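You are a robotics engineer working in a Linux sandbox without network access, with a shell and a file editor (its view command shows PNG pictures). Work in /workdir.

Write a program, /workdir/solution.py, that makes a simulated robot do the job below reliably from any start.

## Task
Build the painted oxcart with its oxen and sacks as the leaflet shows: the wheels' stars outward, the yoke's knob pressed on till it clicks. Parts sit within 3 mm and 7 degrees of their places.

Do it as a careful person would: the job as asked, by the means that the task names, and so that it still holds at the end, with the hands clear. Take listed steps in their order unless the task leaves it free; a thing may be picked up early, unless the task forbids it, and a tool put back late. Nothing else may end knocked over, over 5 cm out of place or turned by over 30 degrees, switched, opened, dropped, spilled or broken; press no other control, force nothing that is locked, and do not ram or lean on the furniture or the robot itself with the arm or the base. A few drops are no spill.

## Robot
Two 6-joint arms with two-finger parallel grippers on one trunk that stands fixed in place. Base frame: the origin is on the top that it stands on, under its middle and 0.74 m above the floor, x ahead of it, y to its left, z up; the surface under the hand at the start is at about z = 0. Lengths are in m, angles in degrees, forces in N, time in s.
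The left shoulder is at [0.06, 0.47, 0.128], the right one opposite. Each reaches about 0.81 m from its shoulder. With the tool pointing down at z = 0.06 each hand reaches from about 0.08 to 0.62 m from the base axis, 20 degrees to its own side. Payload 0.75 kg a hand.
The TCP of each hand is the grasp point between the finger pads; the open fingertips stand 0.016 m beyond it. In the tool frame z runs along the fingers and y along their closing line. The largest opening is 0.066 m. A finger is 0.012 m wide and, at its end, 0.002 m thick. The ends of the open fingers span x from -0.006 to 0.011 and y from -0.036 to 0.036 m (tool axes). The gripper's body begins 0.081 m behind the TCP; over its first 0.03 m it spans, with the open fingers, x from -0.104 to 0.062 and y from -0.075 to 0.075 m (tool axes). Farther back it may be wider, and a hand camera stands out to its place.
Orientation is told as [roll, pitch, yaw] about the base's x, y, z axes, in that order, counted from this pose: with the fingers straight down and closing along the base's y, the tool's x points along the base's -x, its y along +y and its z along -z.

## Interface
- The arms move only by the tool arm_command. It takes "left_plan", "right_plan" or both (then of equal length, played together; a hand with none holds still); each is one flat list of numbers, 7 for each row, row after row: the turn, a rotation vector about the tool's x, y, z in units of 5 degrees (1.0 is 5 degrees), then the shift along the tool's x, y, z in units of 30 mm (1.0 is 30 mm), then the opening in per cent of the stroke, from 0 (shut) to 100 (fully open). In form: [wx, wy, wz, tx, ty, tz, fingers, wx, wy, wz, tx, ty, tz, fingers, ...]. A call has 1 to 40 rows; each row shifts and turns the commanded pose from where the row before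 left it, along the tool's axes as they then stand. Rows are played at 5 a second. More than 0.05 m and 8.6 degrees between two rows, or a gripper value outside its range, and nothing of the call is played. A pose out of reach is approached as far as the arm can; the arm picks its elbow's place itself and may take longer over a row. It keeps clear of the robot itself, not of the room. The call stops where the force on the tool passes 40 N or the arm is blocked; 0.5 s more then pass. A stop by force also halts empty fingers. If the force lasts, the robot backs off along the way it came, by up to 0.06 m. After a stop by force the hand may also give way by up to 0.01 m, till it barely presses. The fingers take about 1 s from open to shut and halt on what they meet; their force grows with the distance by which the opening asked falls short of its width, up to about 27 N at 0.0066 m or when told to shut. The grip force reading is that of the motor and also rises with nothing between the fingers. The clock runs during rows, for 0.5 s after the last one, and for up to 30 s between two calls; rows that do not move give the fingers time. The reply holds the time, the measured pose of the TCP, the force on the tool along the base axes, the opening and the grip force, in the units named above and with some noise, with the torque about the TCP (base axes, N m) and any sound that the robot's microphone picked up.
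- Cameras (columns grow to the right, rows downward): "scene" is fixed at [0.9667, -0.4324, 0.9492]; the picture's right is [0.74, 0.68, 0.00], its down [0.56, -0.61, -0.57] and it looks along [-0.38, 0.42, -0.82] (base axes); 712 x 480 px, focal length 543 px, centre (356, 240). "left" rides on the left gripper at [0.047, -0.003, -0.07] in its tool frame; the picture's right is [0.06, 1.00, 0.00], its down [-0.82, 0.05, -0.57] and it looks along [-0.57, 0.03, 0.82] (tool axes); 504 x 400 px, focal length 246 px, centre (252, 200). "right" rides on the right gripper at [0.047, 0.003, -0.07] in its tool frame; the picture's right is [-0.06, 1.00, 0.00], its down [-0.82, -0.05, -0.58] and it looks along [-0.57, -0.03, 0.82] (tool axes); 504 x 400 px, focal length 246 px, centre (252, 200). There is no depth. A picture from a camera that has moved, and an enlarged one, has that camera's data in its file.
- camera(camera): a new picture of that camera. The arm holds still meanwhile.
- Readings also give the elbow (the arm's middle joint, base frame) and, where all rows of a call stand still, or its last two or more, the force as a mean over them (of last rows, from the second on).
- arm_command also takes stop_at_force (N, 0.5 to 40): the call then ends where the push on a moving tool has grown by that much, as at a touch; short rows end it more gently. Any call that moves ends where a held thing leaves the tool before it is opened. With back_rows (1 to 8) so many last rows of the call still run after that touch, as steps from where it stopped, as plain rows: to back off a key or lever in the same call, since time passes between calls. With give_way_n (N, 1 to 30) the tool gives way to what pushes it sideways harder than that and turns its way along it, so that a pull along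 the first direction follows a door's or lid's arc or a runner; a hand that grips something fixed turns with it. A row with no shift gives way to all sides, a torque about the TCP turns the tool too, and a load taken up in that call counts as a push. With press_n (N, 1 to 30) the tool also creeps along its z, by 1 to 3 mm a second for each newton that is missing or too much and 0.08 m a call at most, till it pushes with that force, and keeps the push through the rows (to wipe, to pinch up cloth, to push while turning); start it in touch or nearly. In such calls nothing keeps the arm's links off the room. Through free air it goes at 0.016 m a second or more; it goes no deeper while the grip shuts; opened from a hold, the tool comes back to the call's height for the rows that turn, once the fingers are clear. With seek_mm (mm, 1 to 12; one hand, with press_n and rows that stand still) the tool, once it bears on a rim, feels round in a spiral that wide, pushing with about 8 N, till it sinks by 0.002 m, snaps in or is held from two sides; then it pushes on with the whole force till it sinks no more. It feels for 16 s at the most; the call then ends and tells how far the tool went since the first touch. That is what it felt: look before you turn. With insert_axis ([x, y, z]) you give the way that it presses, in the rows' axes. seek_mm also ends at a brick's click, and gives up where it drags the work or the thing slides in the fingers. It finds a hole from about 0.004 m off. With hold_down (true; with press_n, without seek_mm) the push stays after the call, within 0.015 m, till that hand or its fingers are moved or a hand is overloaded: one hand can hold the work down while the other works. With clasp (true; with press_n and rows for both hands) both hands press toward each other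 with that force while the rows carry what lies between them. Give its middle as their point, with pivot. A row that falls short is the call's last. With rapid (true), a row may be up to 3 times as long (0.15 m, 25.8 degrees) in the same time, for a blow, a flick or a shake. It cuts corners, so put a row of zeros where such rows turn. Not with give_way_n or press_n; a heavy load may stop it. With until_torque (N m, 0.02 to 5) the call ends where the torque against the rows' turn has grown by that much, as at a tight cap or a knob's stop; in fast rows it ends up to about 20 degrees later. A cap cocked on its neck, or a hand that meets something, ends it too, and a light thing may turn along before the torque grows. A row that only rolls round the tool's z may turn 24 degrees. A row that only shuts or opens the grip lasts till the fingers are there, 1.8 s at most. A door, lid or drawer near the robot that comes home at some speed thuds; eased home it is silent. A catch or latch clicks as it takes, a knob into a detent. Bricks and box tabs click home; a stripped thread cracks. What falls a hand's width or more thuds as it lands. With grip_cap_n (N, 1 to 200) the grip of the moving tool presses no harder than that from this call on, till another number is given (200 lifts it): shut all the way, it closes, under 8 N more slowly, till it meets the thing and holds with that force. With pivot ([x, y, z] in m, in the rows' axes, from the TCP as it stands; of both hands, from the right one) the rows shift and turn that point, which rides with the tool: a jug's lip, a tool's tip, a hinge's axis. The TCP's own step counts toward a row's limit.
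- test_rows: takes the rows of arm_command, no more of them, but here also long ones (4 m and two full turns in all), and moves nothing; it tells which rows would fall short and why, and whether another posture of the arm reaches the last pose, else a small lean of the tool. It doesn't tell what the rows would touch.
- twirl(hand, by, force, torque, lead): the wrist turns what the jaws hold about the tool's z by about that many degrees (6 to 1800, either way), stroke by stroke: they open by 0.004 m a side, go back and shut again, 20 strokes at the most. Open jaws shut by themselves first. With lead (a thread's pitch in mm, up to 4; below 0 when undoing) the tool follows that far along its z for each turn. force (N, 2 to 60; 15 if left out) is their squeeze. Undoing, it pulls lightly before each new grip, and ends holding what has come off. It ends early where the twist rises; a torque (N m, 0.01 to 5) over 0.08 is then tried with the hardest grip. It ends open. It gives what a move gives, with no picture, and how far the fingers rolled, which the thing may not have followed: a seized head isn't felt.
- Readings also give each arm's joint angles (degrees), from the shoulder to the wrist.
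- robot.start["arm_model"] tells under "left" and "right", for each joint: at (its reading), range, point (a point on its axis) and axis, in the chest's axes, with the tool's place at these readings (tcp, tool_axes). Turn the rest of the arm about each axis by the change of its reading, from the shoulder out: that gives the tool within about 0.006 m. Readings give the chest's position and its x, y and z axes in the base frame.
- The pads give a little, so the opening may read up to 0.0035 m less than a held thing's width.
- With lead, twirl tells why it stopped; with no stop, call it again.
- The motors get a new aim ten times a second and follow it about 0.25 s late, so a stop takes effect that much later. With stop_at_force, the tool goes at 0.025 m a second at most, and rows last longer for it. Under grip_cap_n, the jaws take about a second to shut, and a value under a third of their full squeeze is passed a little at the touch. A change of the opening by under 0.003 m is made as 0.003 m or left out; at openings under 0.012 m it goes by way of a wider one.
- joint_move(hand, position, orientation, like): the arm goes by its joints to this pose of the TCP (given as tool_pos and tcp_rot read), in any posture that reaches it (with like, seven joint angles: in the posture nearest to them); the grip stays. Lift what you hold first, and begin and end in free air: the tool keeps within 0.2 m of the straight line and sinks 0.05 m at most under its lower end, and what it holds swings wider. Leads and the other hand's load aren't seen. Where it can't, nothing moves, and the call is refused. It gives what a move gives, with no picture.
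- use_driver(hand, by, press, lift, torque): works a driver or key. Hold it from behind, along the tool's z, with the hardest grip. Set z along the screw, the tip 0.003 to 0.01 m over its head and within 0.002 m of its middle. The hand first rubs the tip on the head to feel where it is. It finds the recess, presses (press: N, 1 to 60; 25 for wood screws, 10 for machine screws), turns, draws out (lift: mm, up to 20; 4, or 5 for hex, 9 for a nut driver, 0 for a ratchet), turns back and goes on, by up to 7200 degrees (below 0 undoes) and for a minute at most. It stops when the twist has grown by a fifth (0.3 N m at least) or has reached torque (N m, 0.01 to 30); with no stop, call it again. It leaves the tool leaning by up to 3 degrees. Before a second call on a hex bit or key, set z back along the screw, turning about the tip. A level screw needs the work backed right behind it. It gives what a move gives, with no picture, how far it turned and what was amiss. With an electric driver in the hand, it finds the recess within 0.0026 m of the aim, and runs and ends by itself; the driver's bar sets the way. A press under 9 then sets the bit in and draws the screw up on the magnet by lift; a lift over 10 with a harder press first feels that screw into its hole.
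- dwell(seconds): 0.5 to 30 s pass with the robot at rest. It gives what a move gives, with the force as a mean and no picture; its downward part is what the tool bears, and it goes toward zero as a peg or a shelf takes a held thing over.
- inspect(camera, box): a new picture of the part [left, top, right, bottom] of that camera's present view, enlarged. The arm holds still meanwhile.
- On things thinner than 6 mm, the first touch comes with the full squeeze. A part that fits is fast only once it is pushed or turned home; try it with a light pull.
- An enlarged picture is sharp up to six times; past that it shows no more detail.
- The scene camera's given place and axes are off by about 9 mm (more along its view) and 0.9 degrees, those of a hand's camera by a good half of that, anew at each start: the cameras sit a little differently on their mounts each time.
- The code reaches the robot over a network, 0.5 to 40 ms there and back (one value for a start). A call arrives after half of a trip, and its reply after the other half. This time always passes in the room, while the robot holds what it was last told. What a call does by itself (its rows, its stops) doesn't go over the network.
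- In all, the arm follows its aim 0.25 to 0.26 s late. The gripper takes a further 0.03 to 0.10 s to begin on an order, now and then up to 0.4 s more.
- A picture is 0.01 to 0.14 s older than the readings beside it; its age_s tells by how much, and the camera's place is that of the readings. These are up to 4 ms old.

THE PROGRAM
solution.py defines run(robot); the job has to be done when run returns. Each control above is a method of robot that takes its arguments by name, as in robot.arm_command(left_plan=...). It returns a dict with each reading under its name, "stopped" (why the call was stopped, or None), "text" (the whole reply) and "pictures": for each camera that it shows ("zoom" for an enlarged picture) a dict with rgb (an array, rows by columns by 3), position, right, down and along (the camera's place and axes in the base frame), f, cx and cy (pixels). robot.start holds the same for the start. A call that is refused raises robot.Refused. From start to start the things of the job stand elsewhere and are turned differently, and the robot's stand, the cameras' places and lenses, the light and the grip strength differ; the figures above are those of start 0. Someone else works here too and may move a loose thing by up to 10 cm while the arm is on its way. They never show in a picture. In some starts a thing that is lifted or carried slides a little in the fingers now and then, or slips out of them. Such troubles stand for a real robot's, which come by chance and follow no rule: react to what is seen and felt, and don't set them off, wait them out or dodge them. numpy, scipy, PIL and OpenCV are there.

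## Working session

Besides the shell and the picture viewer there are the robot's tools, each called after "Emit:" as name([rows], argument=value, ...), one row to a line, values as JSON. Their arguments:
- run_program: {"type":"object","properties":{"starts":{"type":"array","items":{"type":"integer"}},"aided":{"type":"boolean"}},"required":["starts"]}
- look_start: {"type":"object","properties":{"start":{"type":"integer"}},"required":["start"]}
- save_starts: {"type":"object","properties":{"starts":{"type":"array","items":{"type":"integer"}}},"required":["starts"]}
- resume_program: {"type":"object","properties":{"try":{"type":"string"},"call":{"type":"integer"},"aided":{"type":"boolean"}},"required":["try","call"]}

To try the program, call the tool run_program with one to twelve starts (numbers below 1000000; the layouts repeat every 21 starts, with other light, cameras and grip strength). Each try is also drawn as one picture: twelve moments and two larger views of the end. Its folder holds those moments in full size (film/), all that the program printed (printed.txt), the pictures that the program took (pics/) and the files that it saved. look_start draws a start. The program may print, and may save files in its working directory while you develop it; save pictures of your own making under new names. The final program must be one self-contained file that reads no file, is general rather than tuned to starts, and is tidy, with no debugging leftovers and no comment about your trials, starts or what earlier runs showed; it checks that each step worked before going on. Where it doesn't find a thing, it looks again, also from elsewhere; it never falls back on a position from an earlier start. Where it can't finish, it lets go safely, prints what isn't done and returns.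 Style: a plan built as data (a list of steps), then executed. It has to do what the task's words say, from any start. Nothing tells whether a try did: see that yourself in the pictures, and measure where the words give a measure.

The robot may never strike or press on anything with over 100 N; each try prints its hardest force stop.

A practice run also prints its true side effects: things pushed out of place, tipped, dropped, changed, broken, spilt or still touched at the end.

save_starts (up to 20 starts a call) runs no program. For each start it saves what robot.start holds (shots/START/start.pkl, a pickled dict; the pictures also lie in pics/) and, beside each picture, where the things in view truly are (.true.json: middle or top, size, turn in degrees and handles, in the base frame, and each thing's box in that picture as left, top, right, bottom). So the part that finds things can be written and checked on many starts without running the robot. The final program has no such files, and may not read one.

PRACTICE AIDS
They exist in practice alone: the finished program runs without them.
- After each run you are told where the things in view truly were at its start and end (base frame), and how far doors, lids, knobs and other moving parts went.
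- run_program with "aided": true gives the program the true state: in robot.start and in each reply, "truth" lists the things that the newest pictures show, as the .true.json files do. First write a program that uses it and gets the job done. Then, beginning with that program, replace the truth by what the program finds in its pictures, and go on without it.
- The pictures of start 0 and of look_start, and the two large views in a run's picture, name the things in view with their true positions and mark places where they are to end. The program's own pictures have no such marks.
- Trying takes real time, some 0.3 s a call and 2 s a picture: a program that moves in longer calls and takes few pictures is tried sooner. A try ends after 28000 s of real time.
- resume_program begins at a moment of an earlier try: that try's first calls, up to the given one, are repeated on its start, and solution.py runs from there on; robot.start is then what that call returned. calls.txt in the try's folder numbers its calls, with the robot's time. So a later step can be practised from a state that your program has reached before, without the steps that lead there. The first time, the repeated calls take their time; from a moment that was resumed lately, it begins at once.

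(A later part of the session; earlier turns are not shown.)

View /workdir/tmp/sheet0.png

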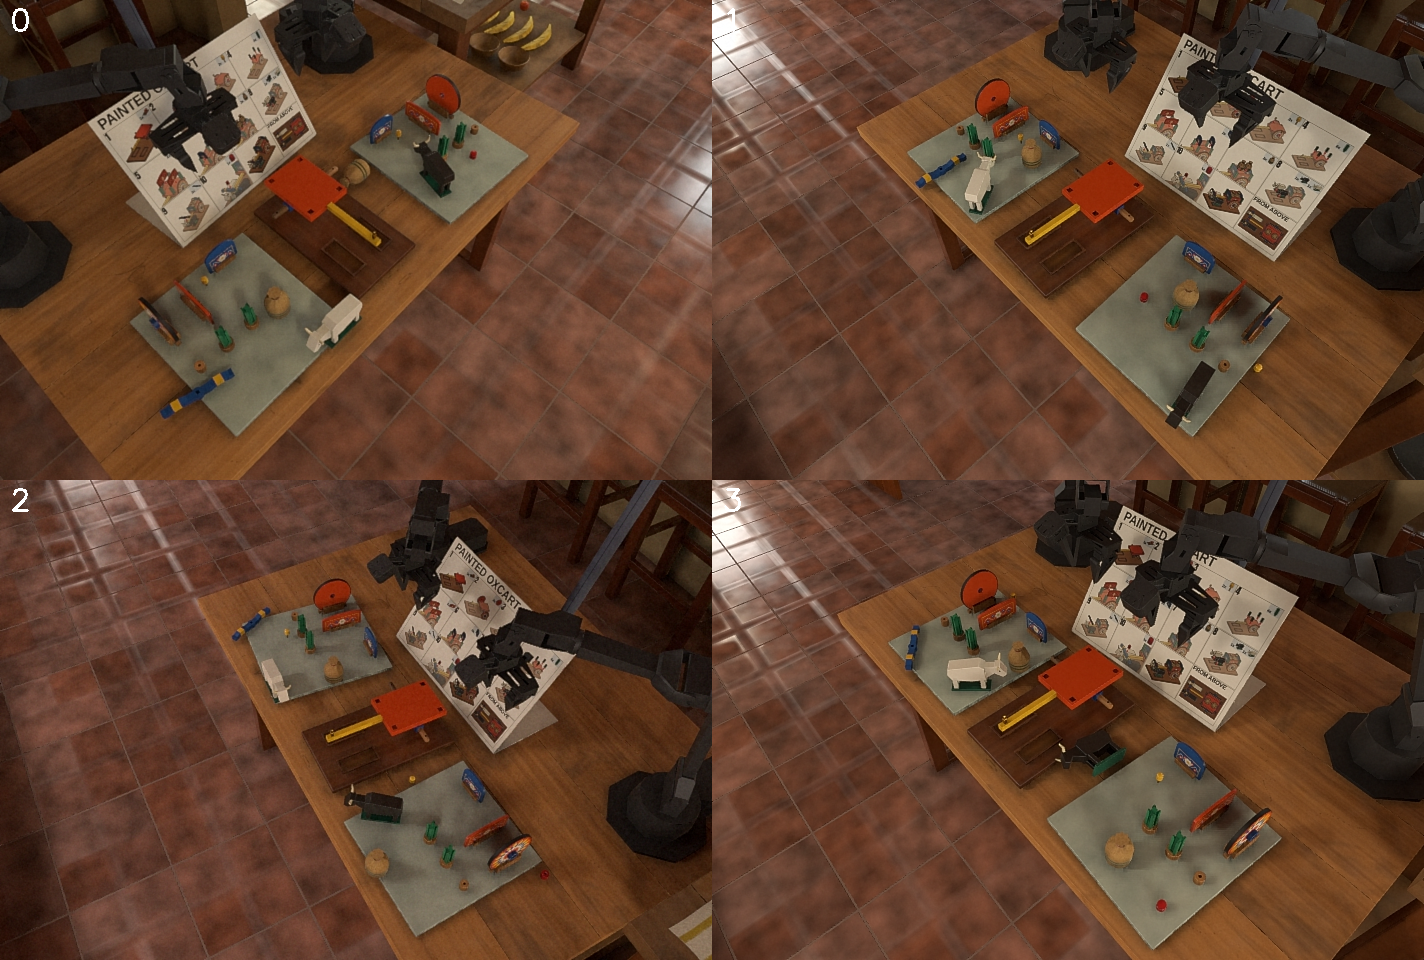

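View /workdir/tmp/sheet1.png

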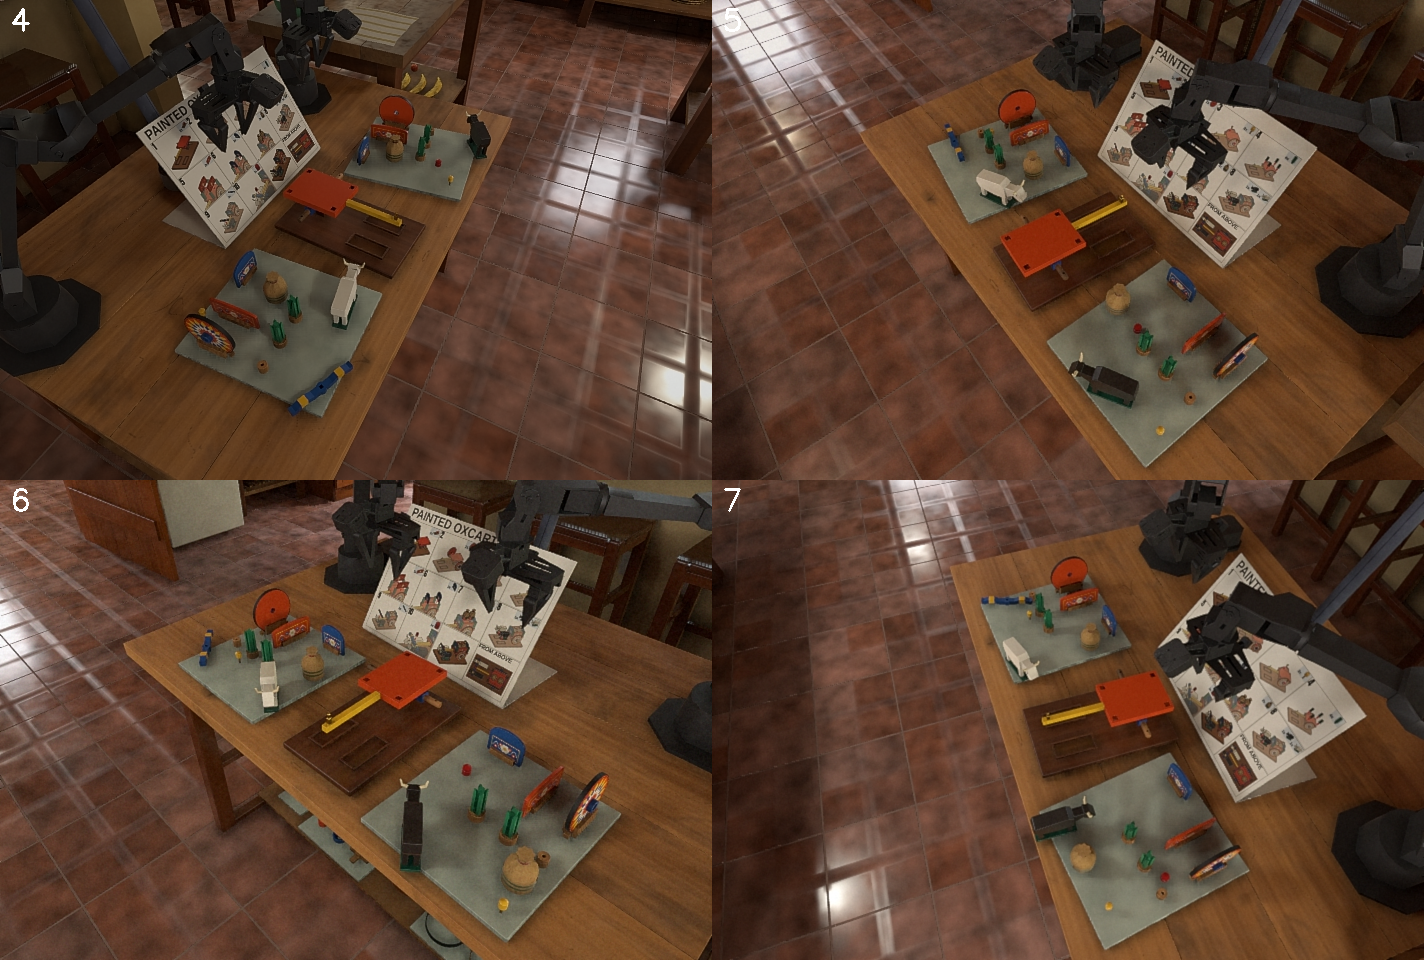

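View /workdir/tmp/sheet2.png

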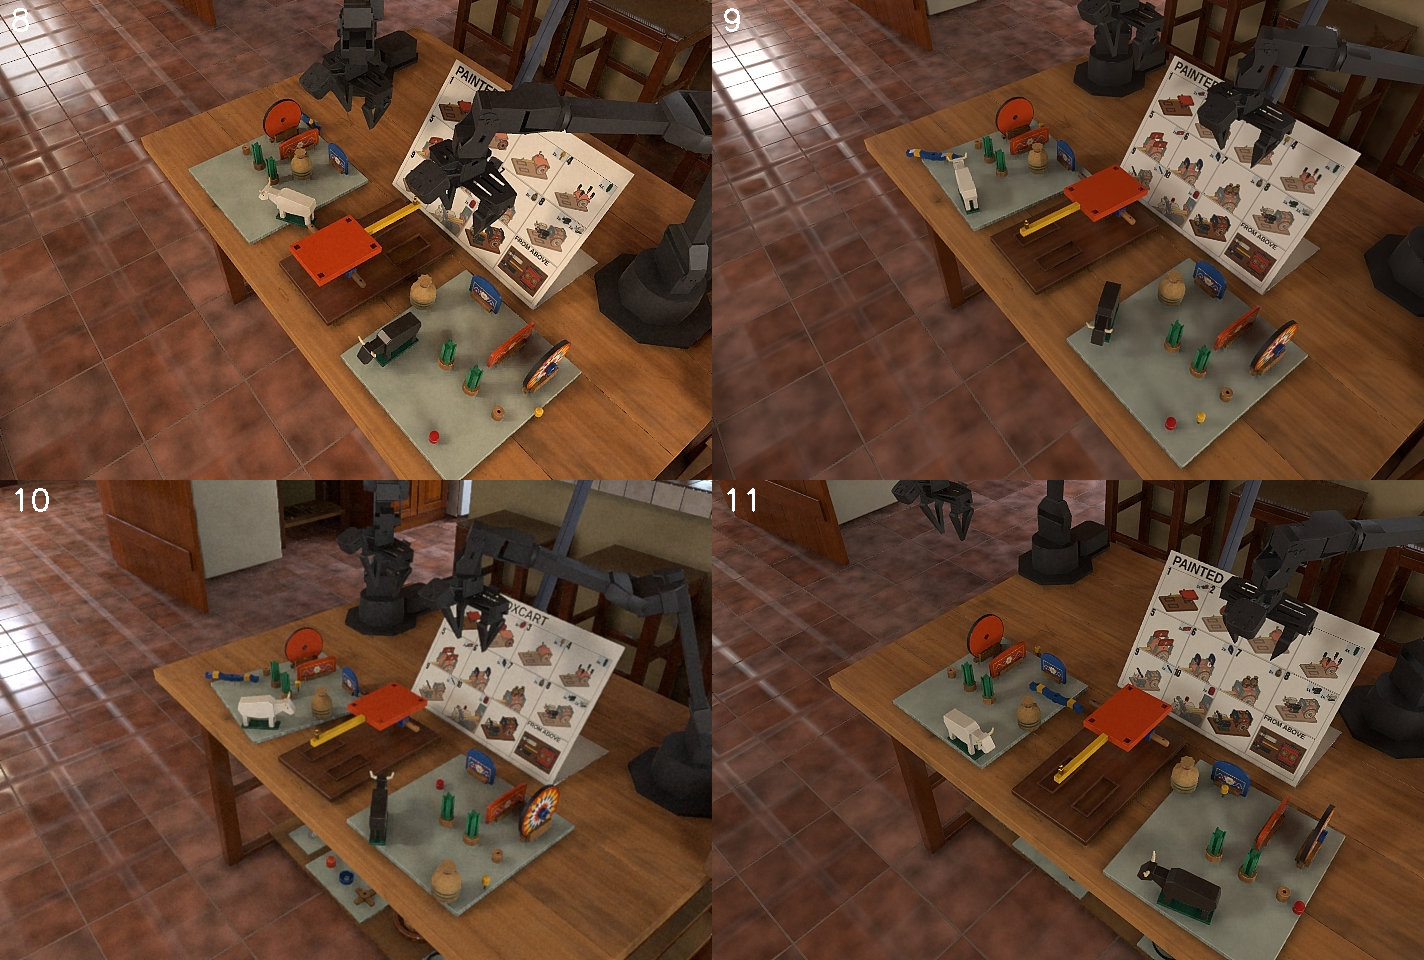

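View /workdir/tmp/sheet3.png

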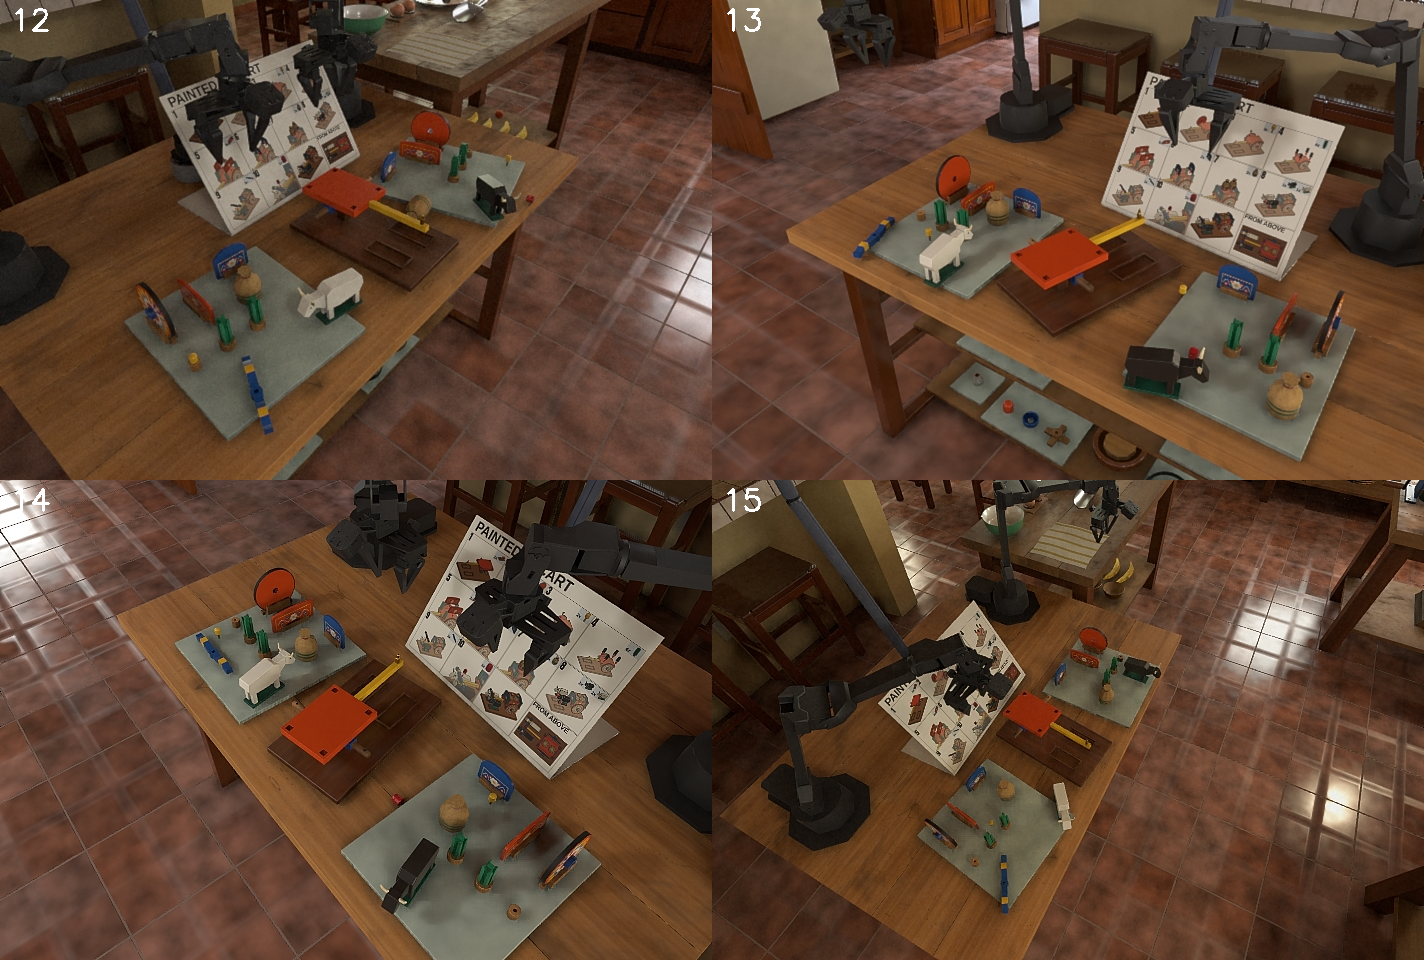

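View /workdir/tmp/sheet4.png

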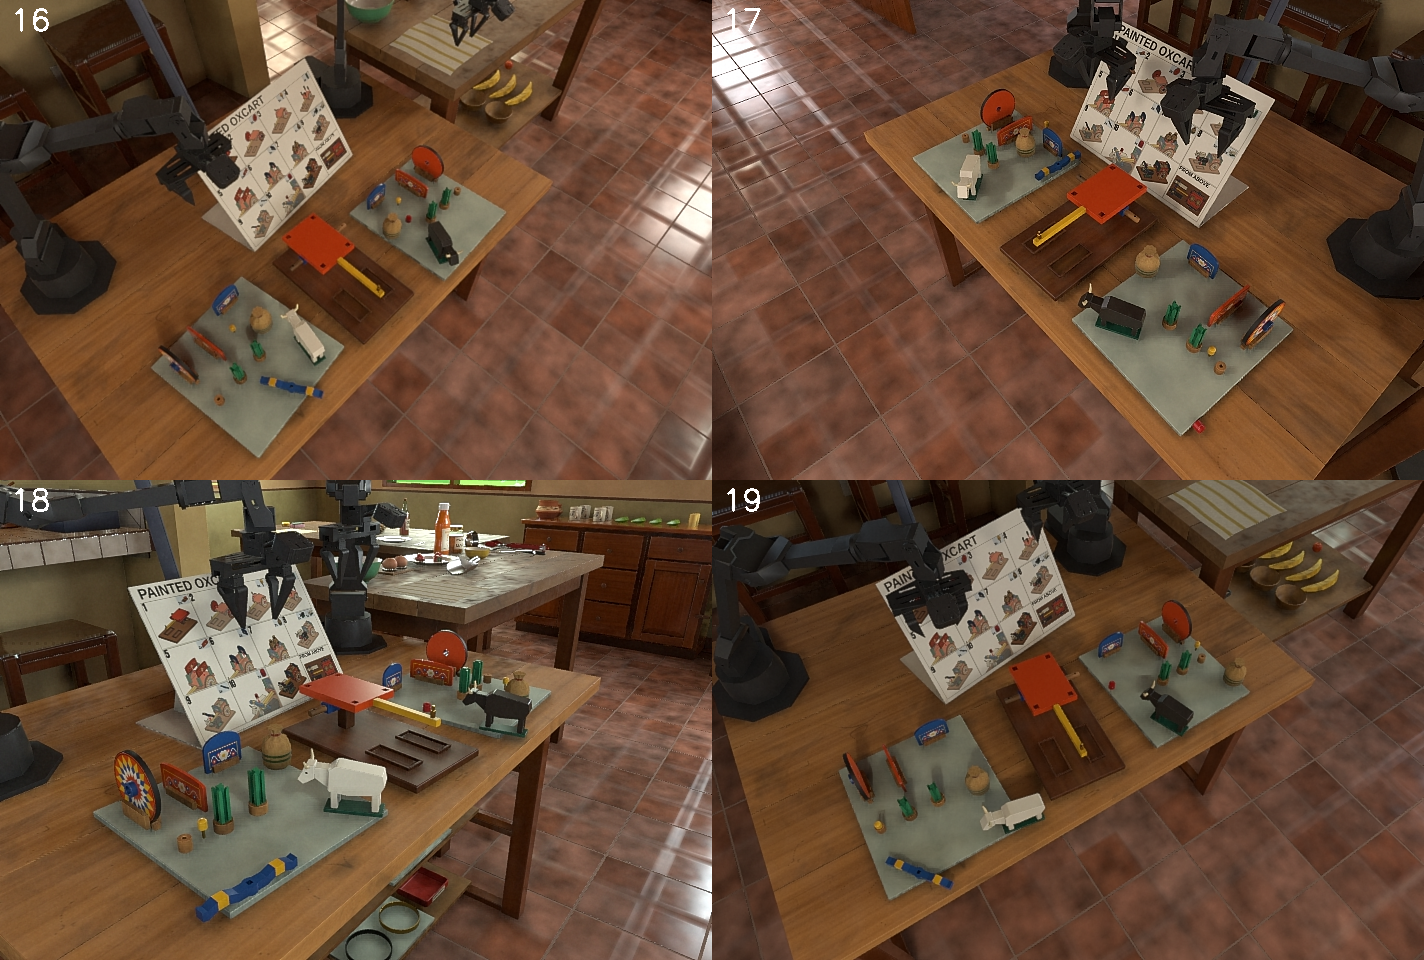

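```bash
cd /workdir && cat > solution.py <<'E'
import numpy as np, time, os
from scipy.spatial.transform import Rotation as Rot
def run(robot):
    print(os.getcwd(), os.listdir('.'))
    print(robot.start.get('truth'))
    t=time.time()
    r=robot.joint_move(hand='left',position=[0.25,0.6,0.3],orientation=[0,0,0]); print(r['text'],time.time()-t)
    r=robot.joint_move(hand='right',position=[0.25,-0.6,0.3],orientation=[0,0,0]); print(r['text'],time.time()-t)
    r=robot.camera(camera='scene'); print(r['text'],time.time()-t, r.keys())
    for box in ([385,70,635,290],[400,80,520,160],[510,95,630,175],[395,135,515,215],[495,150,615,230],[385,175,505,255],[480,205,600,285],[280,200,480,340]):
        r=robot.inspect(camera='scene',box=box); print(r['text'],time.time()-t,{k:(v if k!='rgb' else v.shape) for k,v in r['pictures']['zoom'].items()})
    print(r.get('truth'))
E
```

```text
(no output)
```

Emit:
run_program(starts=[13], aided=true)

```text
start 13: the program ran to its end; ended at 4 s after 11 calls; force stops 0; side effects: none; picture: runs/003_start13/film.png
truly, at the start (base frame, m): oxcart bed middle [0.525, 0.039, 0.056], turned -108.0 degrees; oxcart wheel middle [0.465, -0.359, 0.061], turned -91.0 degrees; linchpin middle [0.617, -0.285, 0.025], turned -136.0 degrees; grooved stake middle [0.57, -0.295, 0.045], turned 90.0 degrees; grooved stake middle [0.57, -0.235, 0.045], turned 90.0 degrees; cart side middle [0.465, -0.285, 0.034], turned -180.0 degrees; cart gate middle [0.425, -0.185, 0.04], turned 90.0 degrees; toy coffee sack middle [0.484, -0.217, 0.044], turned -137.0 degrees; white ox middle [0.662, -0.189, 0.05], turned -87.0 degrees; oxcart wheel middle [0.465, 0.459, 0.061], turned -92.0 degrees; linchpin middle [0.481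, 0.207, 0.015], turned 156.0 degrees; grooved stake middle [0.57, 0.395, 0.045], turned 90.0 degrees; grooved stake middle [0.57, 0.335, 0.045], turned 90.0 degrees; cart side middle [0.465, 0.385, 0.034], turned 180.0 degrees; cart gate middle [0.425, 0.285, 0.04], turned 90.0 degrees; toy coffee sack middle [0.64, 0.44, 0.044], turned -69.0 degrees
truly, at the end (base frame, m): oxcart bed middle [0.525, 0.039, 0.056], turned -108.0 degrees; oxcart wheel middle [0.465, -0.359, 0.061], turned -91.0 degrees; linchpin middle [0.617, -0.285, 0.025], turned -136.0 degrees; grooved stake middle [0.57, -0.295, 0.045], turned 90.0 degrees; grooved stake middle [0.57, -0.235, 0.045], turned 90.0 degrees; cart side middle [0.465, -0.285, 0.034], turned -180.0 degrees; cart gate middle [0.425, -0.185, 0.04], turned 90.0 degrees; toy coffee sack middle [0.484, -0.217, 0.044], turned -137.0 degrees; white ox middle [0.662, -0.189, 0.05], turned -87.0 degrees; oxcart wheel middle [0.465, 0.459, 0.061], turned -92.0 degrees; linchpin middle [0.481, 0.207, 0.015], turned 156.0 degrees; grooved stake middle [0.57, 0.395, 0.045], turned 90.0 degrees; grooved stake middle [0.57, 0.335, 0.045], turned 90.0 degrees; cart side middle [0.465, 0.385, 0.034], turned 180.0 degrees; cart gate middle [0.425, 0.285, 0.04], turned 90.0 degrees; toy coffee sack middle [0.64, 0.44, 0.044], turned -69.0 degrees
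.7354]), 'right': array([-0.5484,  0.8362,  0.    ]), 'down': array([ 0.4794,  0.3145, -0.8193]), 'along': array([-0.6851, -0.4493, -0.5734]), 'f': 2139.4, 'cx': 273.7, 'cy': 137.1, 'age_s': 0.045, 'rgb': (480, 712, 3)}
[{'name': 'oxcart bed', 'centre': [0.525, 0.039, 0.056], 'size': [0.18, 0.31, 0.111], 'yaw': -108.0, 'tilt': 0, 'foot_top_z': [0.0, 0.111]}, {'name': 'oxcart wheel', 'centre': [0.465, -0.359, 0.061], 'size': [0.102, 0.102, 0.017], 'yaw': -91.0, 'tilt': 90, 'foot_top_z': [0.01, 0.112]}, {'name': 'linchpin', 'centre': [0.617, -0.285, 0.025], 'size': [0.012, 0.012, 0.03], 'yaw': -136.0, 'tilt': 0, 'foot_top_z': [0.01, 0.04]}, {'name': 'grooved stake', 'centre': [0.57, -0.295, 0.045], 'size': [0.016, 0.016, 0.065], 'yaw': 90.0, 'tilt': 0, 'foot_top_z': [0.012, 0.077]}, {'name': 'grooved stake', 'centre': [0.57, -0.235, 0.045], 'size': [0.016, 0.016, 0.065], 'yaw': 90.0, 'tilt': 0, 'foot_top_z': [0.012, 0.077]}, {'name': 'cart side', 'centre': [0.465, -0.285, 0.034], 'size': [0.107, 0.005, 0.047], 'yaw': -180.0, 'tilt': 0, 'foot_top_z': [0.01, 0.057]}, {'name': 'cart gate', 'centre': [0.425, -0.185, 0.04], 'size': [0.071, 0.005, 0.06], 'yaw': 90.0, 'tilt': 0, 'foot_top_z': [0.01, 0.07]}, {'name': 'toy coffee sack', 'centre': [0.484, -0.217, 0.044], 'size': [0.047, 0.047, 0.068], 'yaw': -137.0, 'tilt': 0, 'foot_top_z': [0.01, 0.078]}, {'name': 'white ox', 'centre': [0.662, -0.189, 0.05], 'size': [0.046, 0.124, 0.081], 'yaw': -87.0, 'tilt': 0, 'foot_top_z': [0.01, 0.091]}, {'name': 'oxcart wheel', 'centre': [0.465, 0.459, 0.061], 'size': [0.102, 0.102, 0.017], 'yaw': -92.0, 'tilt': 90, 'foot_top_z': [0.01, 0.112]}, {'name': 'linchpin', 'centre': [0.481, 0.207, 0.015], 'size': [0.012, 0.012, 0.03], 'yaw': 156.0, 'tilt': 0, 'foot_top_z': [0.0, 0.03]}, {'name': 'grooved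 stake', 'centre': [0.57, 0.395, 0.045], 'size': [0.016, 0.016, 0.065], 'yaw': 90.0, 'tilt': 0, 'foot_top_z': [0.012, 0.077]}, {'name': 'grooved stake', 'centre': [0.57, 0.335, 0.045], 'size': [0.016, 0.016, 0.065], 'yaw': 90.0, 'tilt': 0, 'foot_top_z': [0.012, 0.077]}, {'name': 'cart side', 'centre': [0.465, 0.385, 0.034], 'size': [0.107, 0.005, 0.047], 'yaw': 180.0, 'tilt': 0, 'foot_top_z': [0.01, 0.057]}, {'name': 'cart gate', 'centre': [0.425, 0.285, 0.04], 'size': [0.071, 0.005, 0.06], 'yaw': 90.0, 'tilt': 0, 'foot_top_z': [0.01, 0.07]}, {'name': 'toy coffee sack', 'centre': [0.64, 0.44, 0.044], 'size': [0.047, 0.047, 0.068], 'yaw': -69.0, 'tilt': 0, 'foot_top_z': [0.01, 0.078]}]
```

```bash
cd /workdir && ls -R runs/003_start13 | head -60; head -c 4000 runs/003_start13/printed.txt | cut -c1-400; cat runs/003_start13/calls.txt
```

```text
runs/003_start13:
calls.txt
film
film.png
pics
printed.txt
solution.py

runs/003_start13/film:
00_0s.png
01_0s.png
02_0s.png
03_4s.png
04_4s.png
05_4s.png
06_4s.png
07_4s.png
08_4s.png
09_4s.png
10_4s.png
11_4s.png

runs/003_start13/pics:
000_left.json
000_left.png
000_right.json
000_right.png
000_scene.json
000_scene.png
003_scene.json
003_scene.png
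004_zoom.json
004_zoom.png
005_zoom.json
005_zoom.png
006_zoom.json
006_zoom.png
007_zoom.json
007_zoom.png
008_zoom.json
008_zoom.png
009_zoom.json
009_zoom.png
010_zoom.json
010_zoom.png
011_zoom.json
011_zoom.png
/workdir/runs/003_start13 ['.link', 'solution.py', 'printed.txt', 'pics']
[{'name': 'oxcart bed', 'centre': [0.525, 0.039, 0.056], 'size': [0.18, 0.31, 0.111], 'yaw': -108.0, 'tilt': 0, 'foot_top_z': [0.0, 0.111]}, {'name': 'oxcart wheel', 'centre': [0.465, -0.359, 0.061], 'size': [0.102, 0.102, 0.017], 'yaw': -91.0, 'tilt': 90, 'foot_top_z': [0.01, 0.112]}, {'name': 'linchpin', 'centre': [0.617, -0.285, 0.025], 'size': [0.012, 0.012, 0.03], 'yaw': -136.0, 'tilt': 0, 'f
t: 2.4
left_tool_pos: [0.2545, 0.6021, 0.2961]
left_tcp_rot: [-0.5, 0.7, 0.0]
left_wrist_force: [7.4, 4.3, 6.3]
left_torque: [0.25, -0.22, 0.03]
left_width: 0.066
left_grip_force: 0.0
left_joint angles: [-34.2, -21.4, 0.0, 98.6, 0.0, 103.7, -34.3]
left_elbow: [0.0149, 0.44, 0.4288]
right_tool_pos: [0.3446, -0.6988, 0.2235]
right_tcp_rot: [1.3, 1.6, 0.0]
right_wrist_force: [2.1, -1.3, 1.8]
right_torque: [0.09, 0.21, 0.05]
right_width: 0.066
right_grip_force: 0.0
right_joint angles: [-38.8, 2.4, 0.0, 88.0, 0.0, 91.7, -38.9]
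right_elbow: [0.1161, -0.515, 0.4249]
chest position: [0.0, -0.0, 0.1279]
chest axes: [[1.0, 0.0, 0.0], [0.0, 1.0, 0.0], [0.0, 0.0, 1.0]] 1.8652615547180176
t: 3.6
left_tool_pos: [0.2544, 0.6022, 0.296]
left_tcp_rot: [-0.5, 0.7, 0.0]
left_wrist_force: [7.2, 4.4, 4.6]
left_torque: [0.23, -0.26, 0.0]
left_width: 0.066
left_grip_force: 0.0
left_joint angles: [-34.3, -21.4, 0.0, 98.6, 0.0, 103.7, -34.3]
left_elbow: [0.0148, 0.4389, 0.4292]
right_tool_pos: [0.2543, -0.6036, 0.2959]
right_tcp_rot: [0.4, 0.8, -0.1]
right_wrist_force: [6.1, -5.3, 6.4]
right_torque: [-0.13, -0.28, 0.06]
right_width: 0.066
right_grip_force: 0.1
right_joint angles: [-34.4, -21.3, 0.0, 98.5, -0.2, 103.7, -34.4]
right_elbow: [0.0159, -0.44, 0.429]
chest position: [0.0, -0.0, 0.1279]
chest axes: [[1.0, 0.0, 0.0], [0.0, 1.0, 0.0], [0.0, 0.0, 1.0]] 2.759827136993408
taken 3.331697940826416 dict_keys(['stopped', 'text', 'taken', 'truth', 'pictures'])
2.18 times; it has an f, cx and cy of its own 3.7829673290252686 {'position': array([1.3073, 0.5101, 0.7354]), 'right': array([-0.5484,  0.8362,  0.    ]), 'down': array([ 0.4794,  0.3145
1 2.4 s joint_move
2 3.6 s joint_move
3 3.7 s camera
4 3.7 s inspect
5 3.8 s inspect
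6 3.8 s inspect
7 3.9 s inspect
8 3.9 s inspect
9 3.9 s inspect
10 4.0 s inspect
11 4.0 s inspect
```

View /workdir/runs/003_start13/film.png

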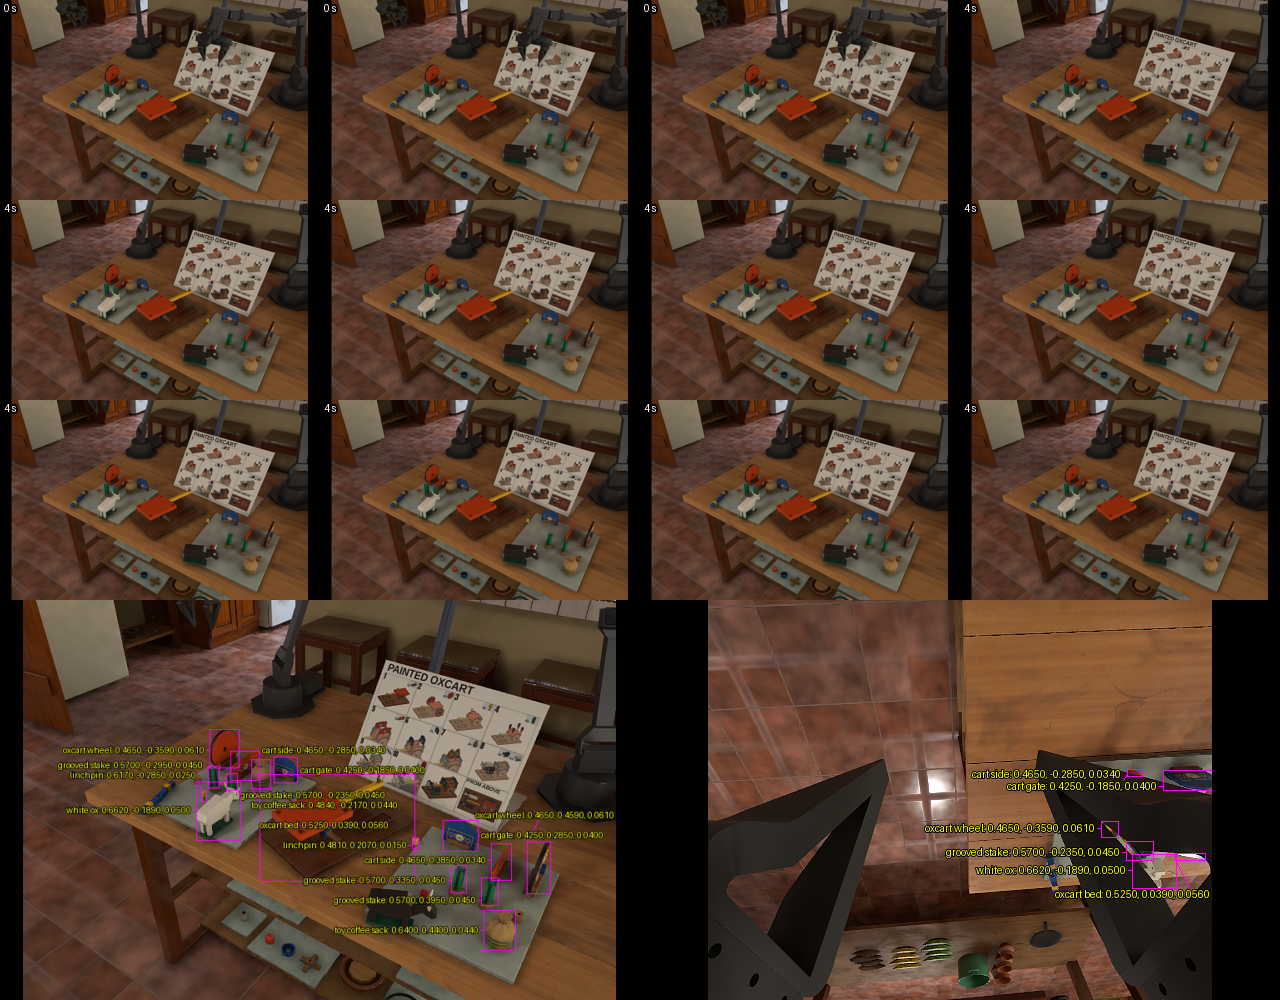

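```bash
cd /workdir && cat > mont.py <<'E'
import sys,cv2,numpy as np
# mont.py out cols [scale] files...
out=sys.argv[1];cols=int(sys.argv[2]);a=sys.argv[3:]
sc=1.0
try: sc=float(a[0]);a=a[1:]
except: pass
ims=[cv2.imread(f) for f in a]
ims=[cv2.resize(i,None,fx=sc,fy=sc,interpolation=cv2.INTER_AREA if sc<1 else cv2.INTER_CUBIC) for i in ims]
h=max(i.shape[0] for i in ims);w=max(i.shape[1] for i in ims)
rows=(len(ims)+cols-1)//cols
S=np.zeros((rows*h,cols*w,3),np.uint8)
for k,(i,f) in enumerate(zip(ims,a)):
    i=i.copy();cv2.putText(i,f.split('/')[-1][:-4],(4,14),0,0.45,(0,255,255),1)
    S[k//cols*h:k//cols*h+i.shape[0],k%cols*w:k%cols*w+i.shape[1]]=i
cv2.imwrite(out,S)
E
python3 mont.py tmp/a.png 2 runs/003_start13/pics/0{05,06,07,08,09,10}_zoom.png; grep -a "times;" runs/003_start13/printed.txt | cut -c1-70,250-400
```

```text
2.18 times; it has an f, cx and cy of its own 3.7829673290252686 {'pos 1361.4, 'cx': 20.0, 'cy': 370.9, 'age_s': 0.036, 'rgb': (480, 712, 3)}
5.93 times; it has an f, cx and cy of its own 4.152935981750488 {'posi3702.3, 'cx': -261.1, 'cy': 952.0, 'age_s': 0.042, 'rgb': (480, 712, 3)}
5.93 times; it has an f, cx and cy of its own 4.509581804275513 {'posi3702.3, 'cx': -913.7, 'cy': 863.0, 'age_s': 0.025, 'rgb': (480, 712, 3)}
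5.93 times; it has an f, cx and cy of its own 4.854069232940674 {'posi3702.3, 'cx': -231.4, 'cy': 625.7, 'age_s': 0.032, 'rgb': (480, 712, 3)}
5.93 times; it has an f, cx and cy of its own 5.197232723236084 {'posi3702.3, 'cx': -824.7, 'cy': 536.7, 'age_s': 0.048, 'rgb': (480, 712, 3)}
5.93 times; it has an f, cx and cy of its own 5.541773080825806 {'posi3702.3, 'cx': -172.1, 'cy': 388.3, 'age_s': 0.055, 'rgb': (480, 712, 3)}
5.93 times; it has an f, cx and cy of its own 5.9050281047821045 {'pos 3702.3, 'cx': -735.7, 'cy': 210.3, 'age_s': 0.038, 'rgb': (480, 712, 3)}
3.43 times; it has an f, cx and cy of its own 6.282715559005737 {'posi2139.4, 'cx': 273.7, 'cy': 137.1, 'age_s': 0.045, 'rgb': (480, 712, 3)}
```

View /workdir/tmp/a.png

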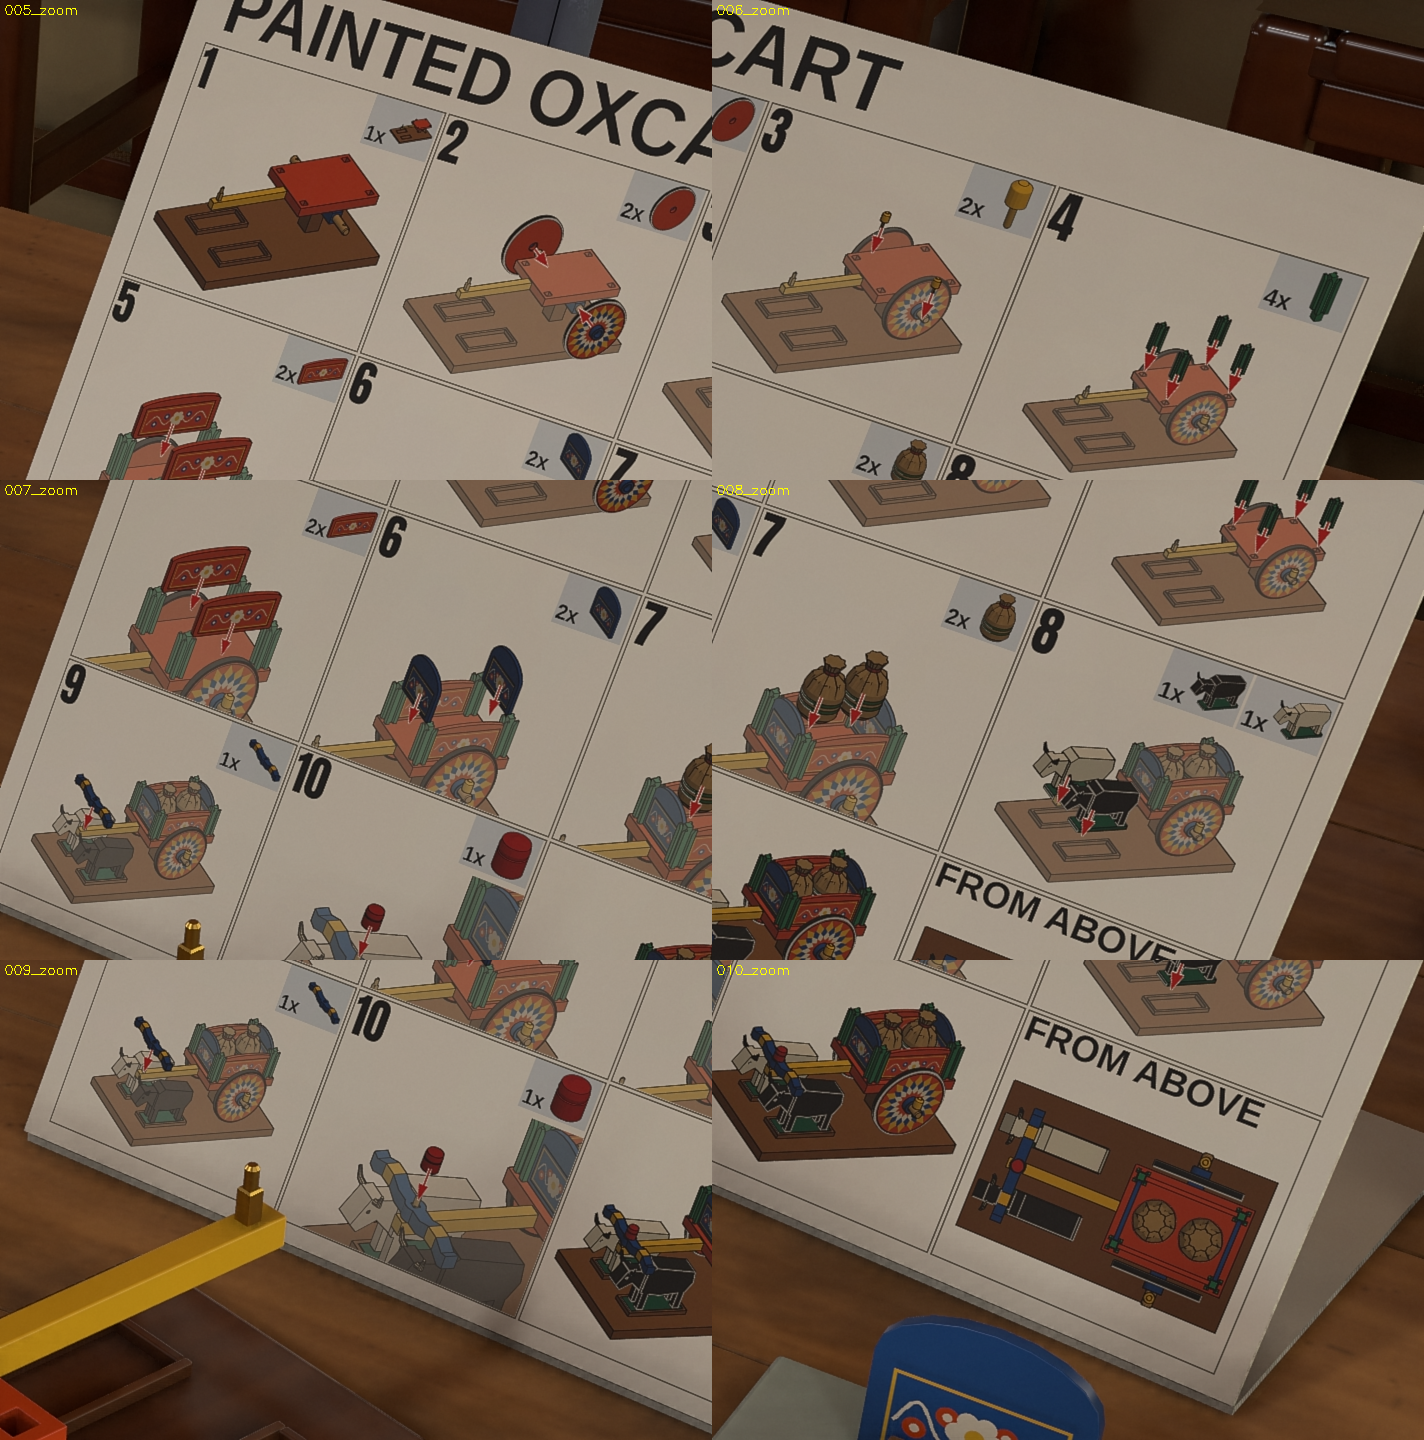

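```bash
cd /workdir && cat > solution.py <<'E'
import numpy as np, time, os, pickle
from scipy.spatial.transform import Rotation as Rot
def proj(p,X):
    d=np.array(X)-p['position']; z=d@p['along']
    return np.array([p['cx']+p['f']*(d@p['right'])/z,p['cy']+p['f']*(d@p['down'])/z])
def run(robot):
    r=robot.joint_move(hand='left',position=[0.2,0.65,0.3],orientation=[0,0,0])
    r=robot.joint_move(hand='right',position=[0.2,-0.65,0.3],orientation=[0,0,0])
    r=robot.camera(camera='scene'); p=r['pictures']['scene']; T=r['truth']
    out={'full':p,'truth':T,'tiles':[]}
    C=np.array([proj(p,[x,y,z]) for x in (0.3,0.75) for y in (-0.5,0.55) for z in (0,0.1)])
    import cv2
    hull=cv2.convexHull(C.astype(np.float32))
    for y in range(0,401,57):
        for x in range(0,594,84):
            if cv2.pointPolygonTest(hull,(x+59.,y+40.),True)>-25:
                r=robot.inspect(camera='scene',box=[x,y,x+118.67,y+80]); out['tiles'].append(r['pictures']['zoom'])
    # leaflet
    u=proj(p,[0.24,0.13,0.06]); 
    r=robot.inspect(camera='scene',box=[u[0]-89,u[1]-60,u[0]+89,u[1]+60]); out['leaf']=r['pictures']['zoom']
    out['hand']=[]
    for h,s in (('left',1),('right',-1)):
        r=robot.joint_move(hand=h,position=[0.5,0.33*s,0.25],orientation=[0,20,0])
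        c=robot.camera(camera=h); out['hand'].append((h,r,c))
    pickle.dump(out,open('d.pkl','wb'))
E
```

```text
(no output)
```

Emit:
run_program(starts=[18,3,0], aided=true)

```text
start 18: the program crashed; ended at 6 s after 35 calls; force stops 0; side effects: none; picture: runs/004_start18/film.png
truly, at the start (base frame, m): oxcart bed middle [0.494, -0.004, 0.056], turned 85.0 degrees; oxcart wheel middle [0.38, -0.408, 0.061], turned -95.0 degrees; linchpin middle [0.484, -0.381, 0.025], turned -86.0 degrees; grooved stake middle [0.489, -0.351, 0.045], turned 86.0 degrees; grooved stake middle [0.493, -0.292, 0.045], turned 86.0 degrees; cart side middle [0.385, -0.335, 0.034], turned 176.0 degrees; cart gate middle [0.352, -0.232, 0.04], turned 86.0 degrees; toy coffee sack middle [0.416, -0.175, 0.044], turned 35.0 degrees; white ox middle [0.582, -0.214, 0.05], turned -63.0 degrees; oxcart wheel middle [0.408, 0.398, 0.061], turned -91.0 degrees; linchpin middle [0.566, 0.375, 0.025], turned 19.0 degrees; grooved stake middle [0.515, 0.337, 0.045], turned 92.0 degrees; grooved stake middle [0.516, 0.277, 0.045], turned 92.0 degrees; cart side middle [0.41, 0.324, 0.034], turned -178.0 degrees; cart gate middle [0.373, 0.223, 0.04], turned 92.0 degrees; toy coffee sack middle [0.618, 0.31, 0.044], turned 72.0 degrees
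truly, at the end (base frame, m): oxcart bed middle [0.494, -0.004, 0.056], turned 85.0 degrees; oxcart wheel middle [0.38, -0.408, 0.061], turned -95.0 degrees; linchpin middle [0.484, -0.381, 0.025], turned -86.0 degrees; grooved stake middle [0.489, -0.351, 0.045], turned 86.0 degrees; grooved stake middle [0.493, -0.292, 0.045], turned 86.0 degrees; cart side middle [0.385, -0.335, 0.034], turned 176.0 degrees; cart gate middle [0.352, -0.232, 0.04], turned 86.0 degrees; toy coffee sack middle [0.416, -0.175, 0.044], turned 35.0 degrees; white ox middle [0.582, -0.214, 0.05], turned -63.0 degrees; oxcart wheel middle [0.408, 0.398, 0.061], turned -91.0 degrees; linchpin middle [0.566, 0.375, 0.025], turned 19.0 degrees; grooved stake middle [0.515, 0.337, 0.045], turned 92.0 degrees; grooved stake middle [0.516, 0.277, 0.045], turned 92.0 degrees; cart side middle [0.41, 0.324, 0.034], turned -178.0 degrees; cart gate middle [0.373, 0.223, 0.04], turned 92.0 degrees; toy coffee sack middle [0.618, 0.31, 0.044], turned 72.0 degrees
Traceback (most recent call last):
  File "solution.py", line 23, in run
    r=robot.joint_move(hand=h,position=[0.5,0.33*s,0.25],orientation=[0,20,0])
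Refused: it found no way there; nothing moved

start 3: the program crashed; ended at 6 s after 34 calls; force stops 0; side effects: none; picture: runs/004_start3/film.png
truly, at the start (base frame, m): oxcart bed middle [0.505, -0.018, 0.056], turned 91.0 degrees; oxcart wheel middle [0.415, -0.408, 0.061], turned -91.0 degrees; linchpin middle [0.339, -0.376, 0.015], turned 36.0 degrees; grooved stake middle [0.52, -0.345, 0.045], turned 90.0 degrees; grooved stake middle [0.52, -0.285, 0.045], turned 90.0 degrees; cart side middle [0.415, -0.335, 0.034], turned -180.0 degrees; cart gate middle [0.375, -0.235, 0.04], turned 90.0 degrees; toy coffee sack middle [0.469, -0.178, 0.044], turned 6.0 degrees; white ox middle [0.569, -0.187, 0.05], turned -130.0 degrees; oxcart wheel middle [0.434, 0.414, 0.061], turned -92.0 degrees; linchpin middle [0.451, 0.23, 0.025], turned -103.0 degrees; grooved stake middle [0.535, 0.345, 0.045], turned 87.0 degrees; grooved stake middle [0.532, 0.285, 0.045], turned 87.0 degrees; cart side middle [0.43, 0.341, 0.034], turned 177.0 degrees; cart gate middle [0.384, 0.243, 0.04], turned 87.0 degrees; toy coffee sack middle [0.612, 0.288, 0.044], turned -93.0 degrees
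truly, at the end (base frame, m): oxcart bed middle [0.505, -0.018, 0.056], turned 91.0 degrees; oxcart wheel middle [0.415, -0.408, 0.061], turned -91.0 degrees; linchpin middle [0.339, -0.376, 0.015], turned 36.0 degrees; grooved stake middle [0.52, -0.345, 0.045], turned 90.0 degrees; grooved stake middle [0.52, -0.285, 0.045], turned 90.0 degrees; cart side middle [0.415, -0.335, 0.034], turned -180.0 degrees; cart gate middle [0.375, -0.235, 0.04], turned 90.0 degrees; toy coffee sack middle [0.469, -0.178, 0.044], turned 6.0 degrees; white ox middle [0.569, -0.187, 0.05], turned -130.0 degrees; oxcart wheel middle [0.434, 0.414, 0.061], turned -92.0 degrees; linchpin middle [0.451, 0.23, 0.025], turned -103.0 degrees; grooved stake middle [0.535, 0.345, 0.045], turned 87.0 degrees; grooved stake middle [0.532, 0.285, 0.045], turned 87.0 degrees; cart side middle [0.43, 0.341, 0.034], turned 177.0 degrees; cart gate middle [0.384, 0.243, 0.04], turned 87.0 degrees; toy coffee sack middle [0.612, 0.288, 0.044], turned -93.0 degrees
Traceback (most recent call last):
  File "solution.py", line 23, in run
    r=robot.joint_move(hand=h,position=[0.5,0.33*s,0.25],orientation=[0,20,0])
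Refused: it found no way there; nothing moved

start 0: the program crashed; ended at 6 s after 35 calls; force stops 0; side effects: none; picture: runs/004_start0/film.png
truly, at the start (base frame, m): oxcart bed middle [0.479, 0.026, 0.056], turned 89.0 degrees; oxcart wheel middle [0.415, -0.359, 0.061], turned -89.0 degrees; linchpin middle [0.392, -0.241, 0.025], turned 144.0 degrees; grooved stake middle [0.52, -0.295, 0.045], turned 90.0 degrees; grooved stake middle [0.52, -0.235, 0.045], turned 90.0 degrees; cart side middle [0.415, -0.285, 0.034], turned -180.0 degrees; cart gate middle [0.375, -0.185, 0.04], turned 90.0 degrees; toy coffee sack middle [0.535, -0.181, 0.044], turned 7.0 degrees; white ox middle [0.651, -0.147, 0.05], turned 1.0 degrees; oxcart wheel middle [0.427, 0.467, 0.061], turned -91.0 degrees; linchpin middle [0.413, 0.316, 0.025], turned 91.0 degrees; grooved stake middle [0.528, 0.398, 0.045], turned 87.0 degrees; grooved stake middle [0.525, 0.338, 0.045], turned 87.0 degrees; cart side middle [0.423, 0.394, 0.034], turned 177.0 degrees; cart gate middle [0.377, 0.296, 0.04], turned 87.0 degrees; toy coffee sack middle [0.417, 0.157, 0.023], turned -178.0 degrees
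truly, at the end (base frame, m): oxcart bed middle [0.479, 0.026, 0.056], turned 89.0 degrees; oxcart wheel middle [0.415, -0.359, 0.061], turned -89.0 degrees; linchpin middle [0.392, -0.241, 0.025], turned 144.0 degrees; grooved stake middle [0.52, -0.295, 0.045], turned 90.0 degrees; grooved stake middle [0.52, -0.235, 0.045], turned 90.0 degrees; cart side middle [0.415, -0.285, 0.034], turned -180.0 degrees; cart gate middle [0.375, -0.185, 0.04], turned 90.0 degrees; toy coffee sack middle [0.535, -0.181, 0.044], turned 7.0 degrees; white ox middle [0.651, -0.147, 0.05], turned 1.0 degrees; oxcart wheel middle [0.427, 0.467, 0.061], turned -91.0 degrees; linchpin middle [0.413, 0.316, 0.025], turned 91.0 degrees; grooved stake middle [0.528, 0.398, 0.045], turned 87.0 degrees; grooved stake middle [0.525, 0.338, 0.045], turned 87.0 degrees; cart side middle [0.423, 0.394, 0.034], turned 177.0 degrees; cart gate middle [0.377, 0.296, 0.04], turned 87.0 degrees; toy coffee sack middle [0.417, 0.157, 0.023], turned -178.0 degrees
Traceback (most recent call last):
  File "solution.py", line 23, in run
    r=robot.joint_move(hand=h,position=[0.5,0.33*s,0.25],orientation=[0,20,0])
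Refused: it found no way there; nothing moved
```

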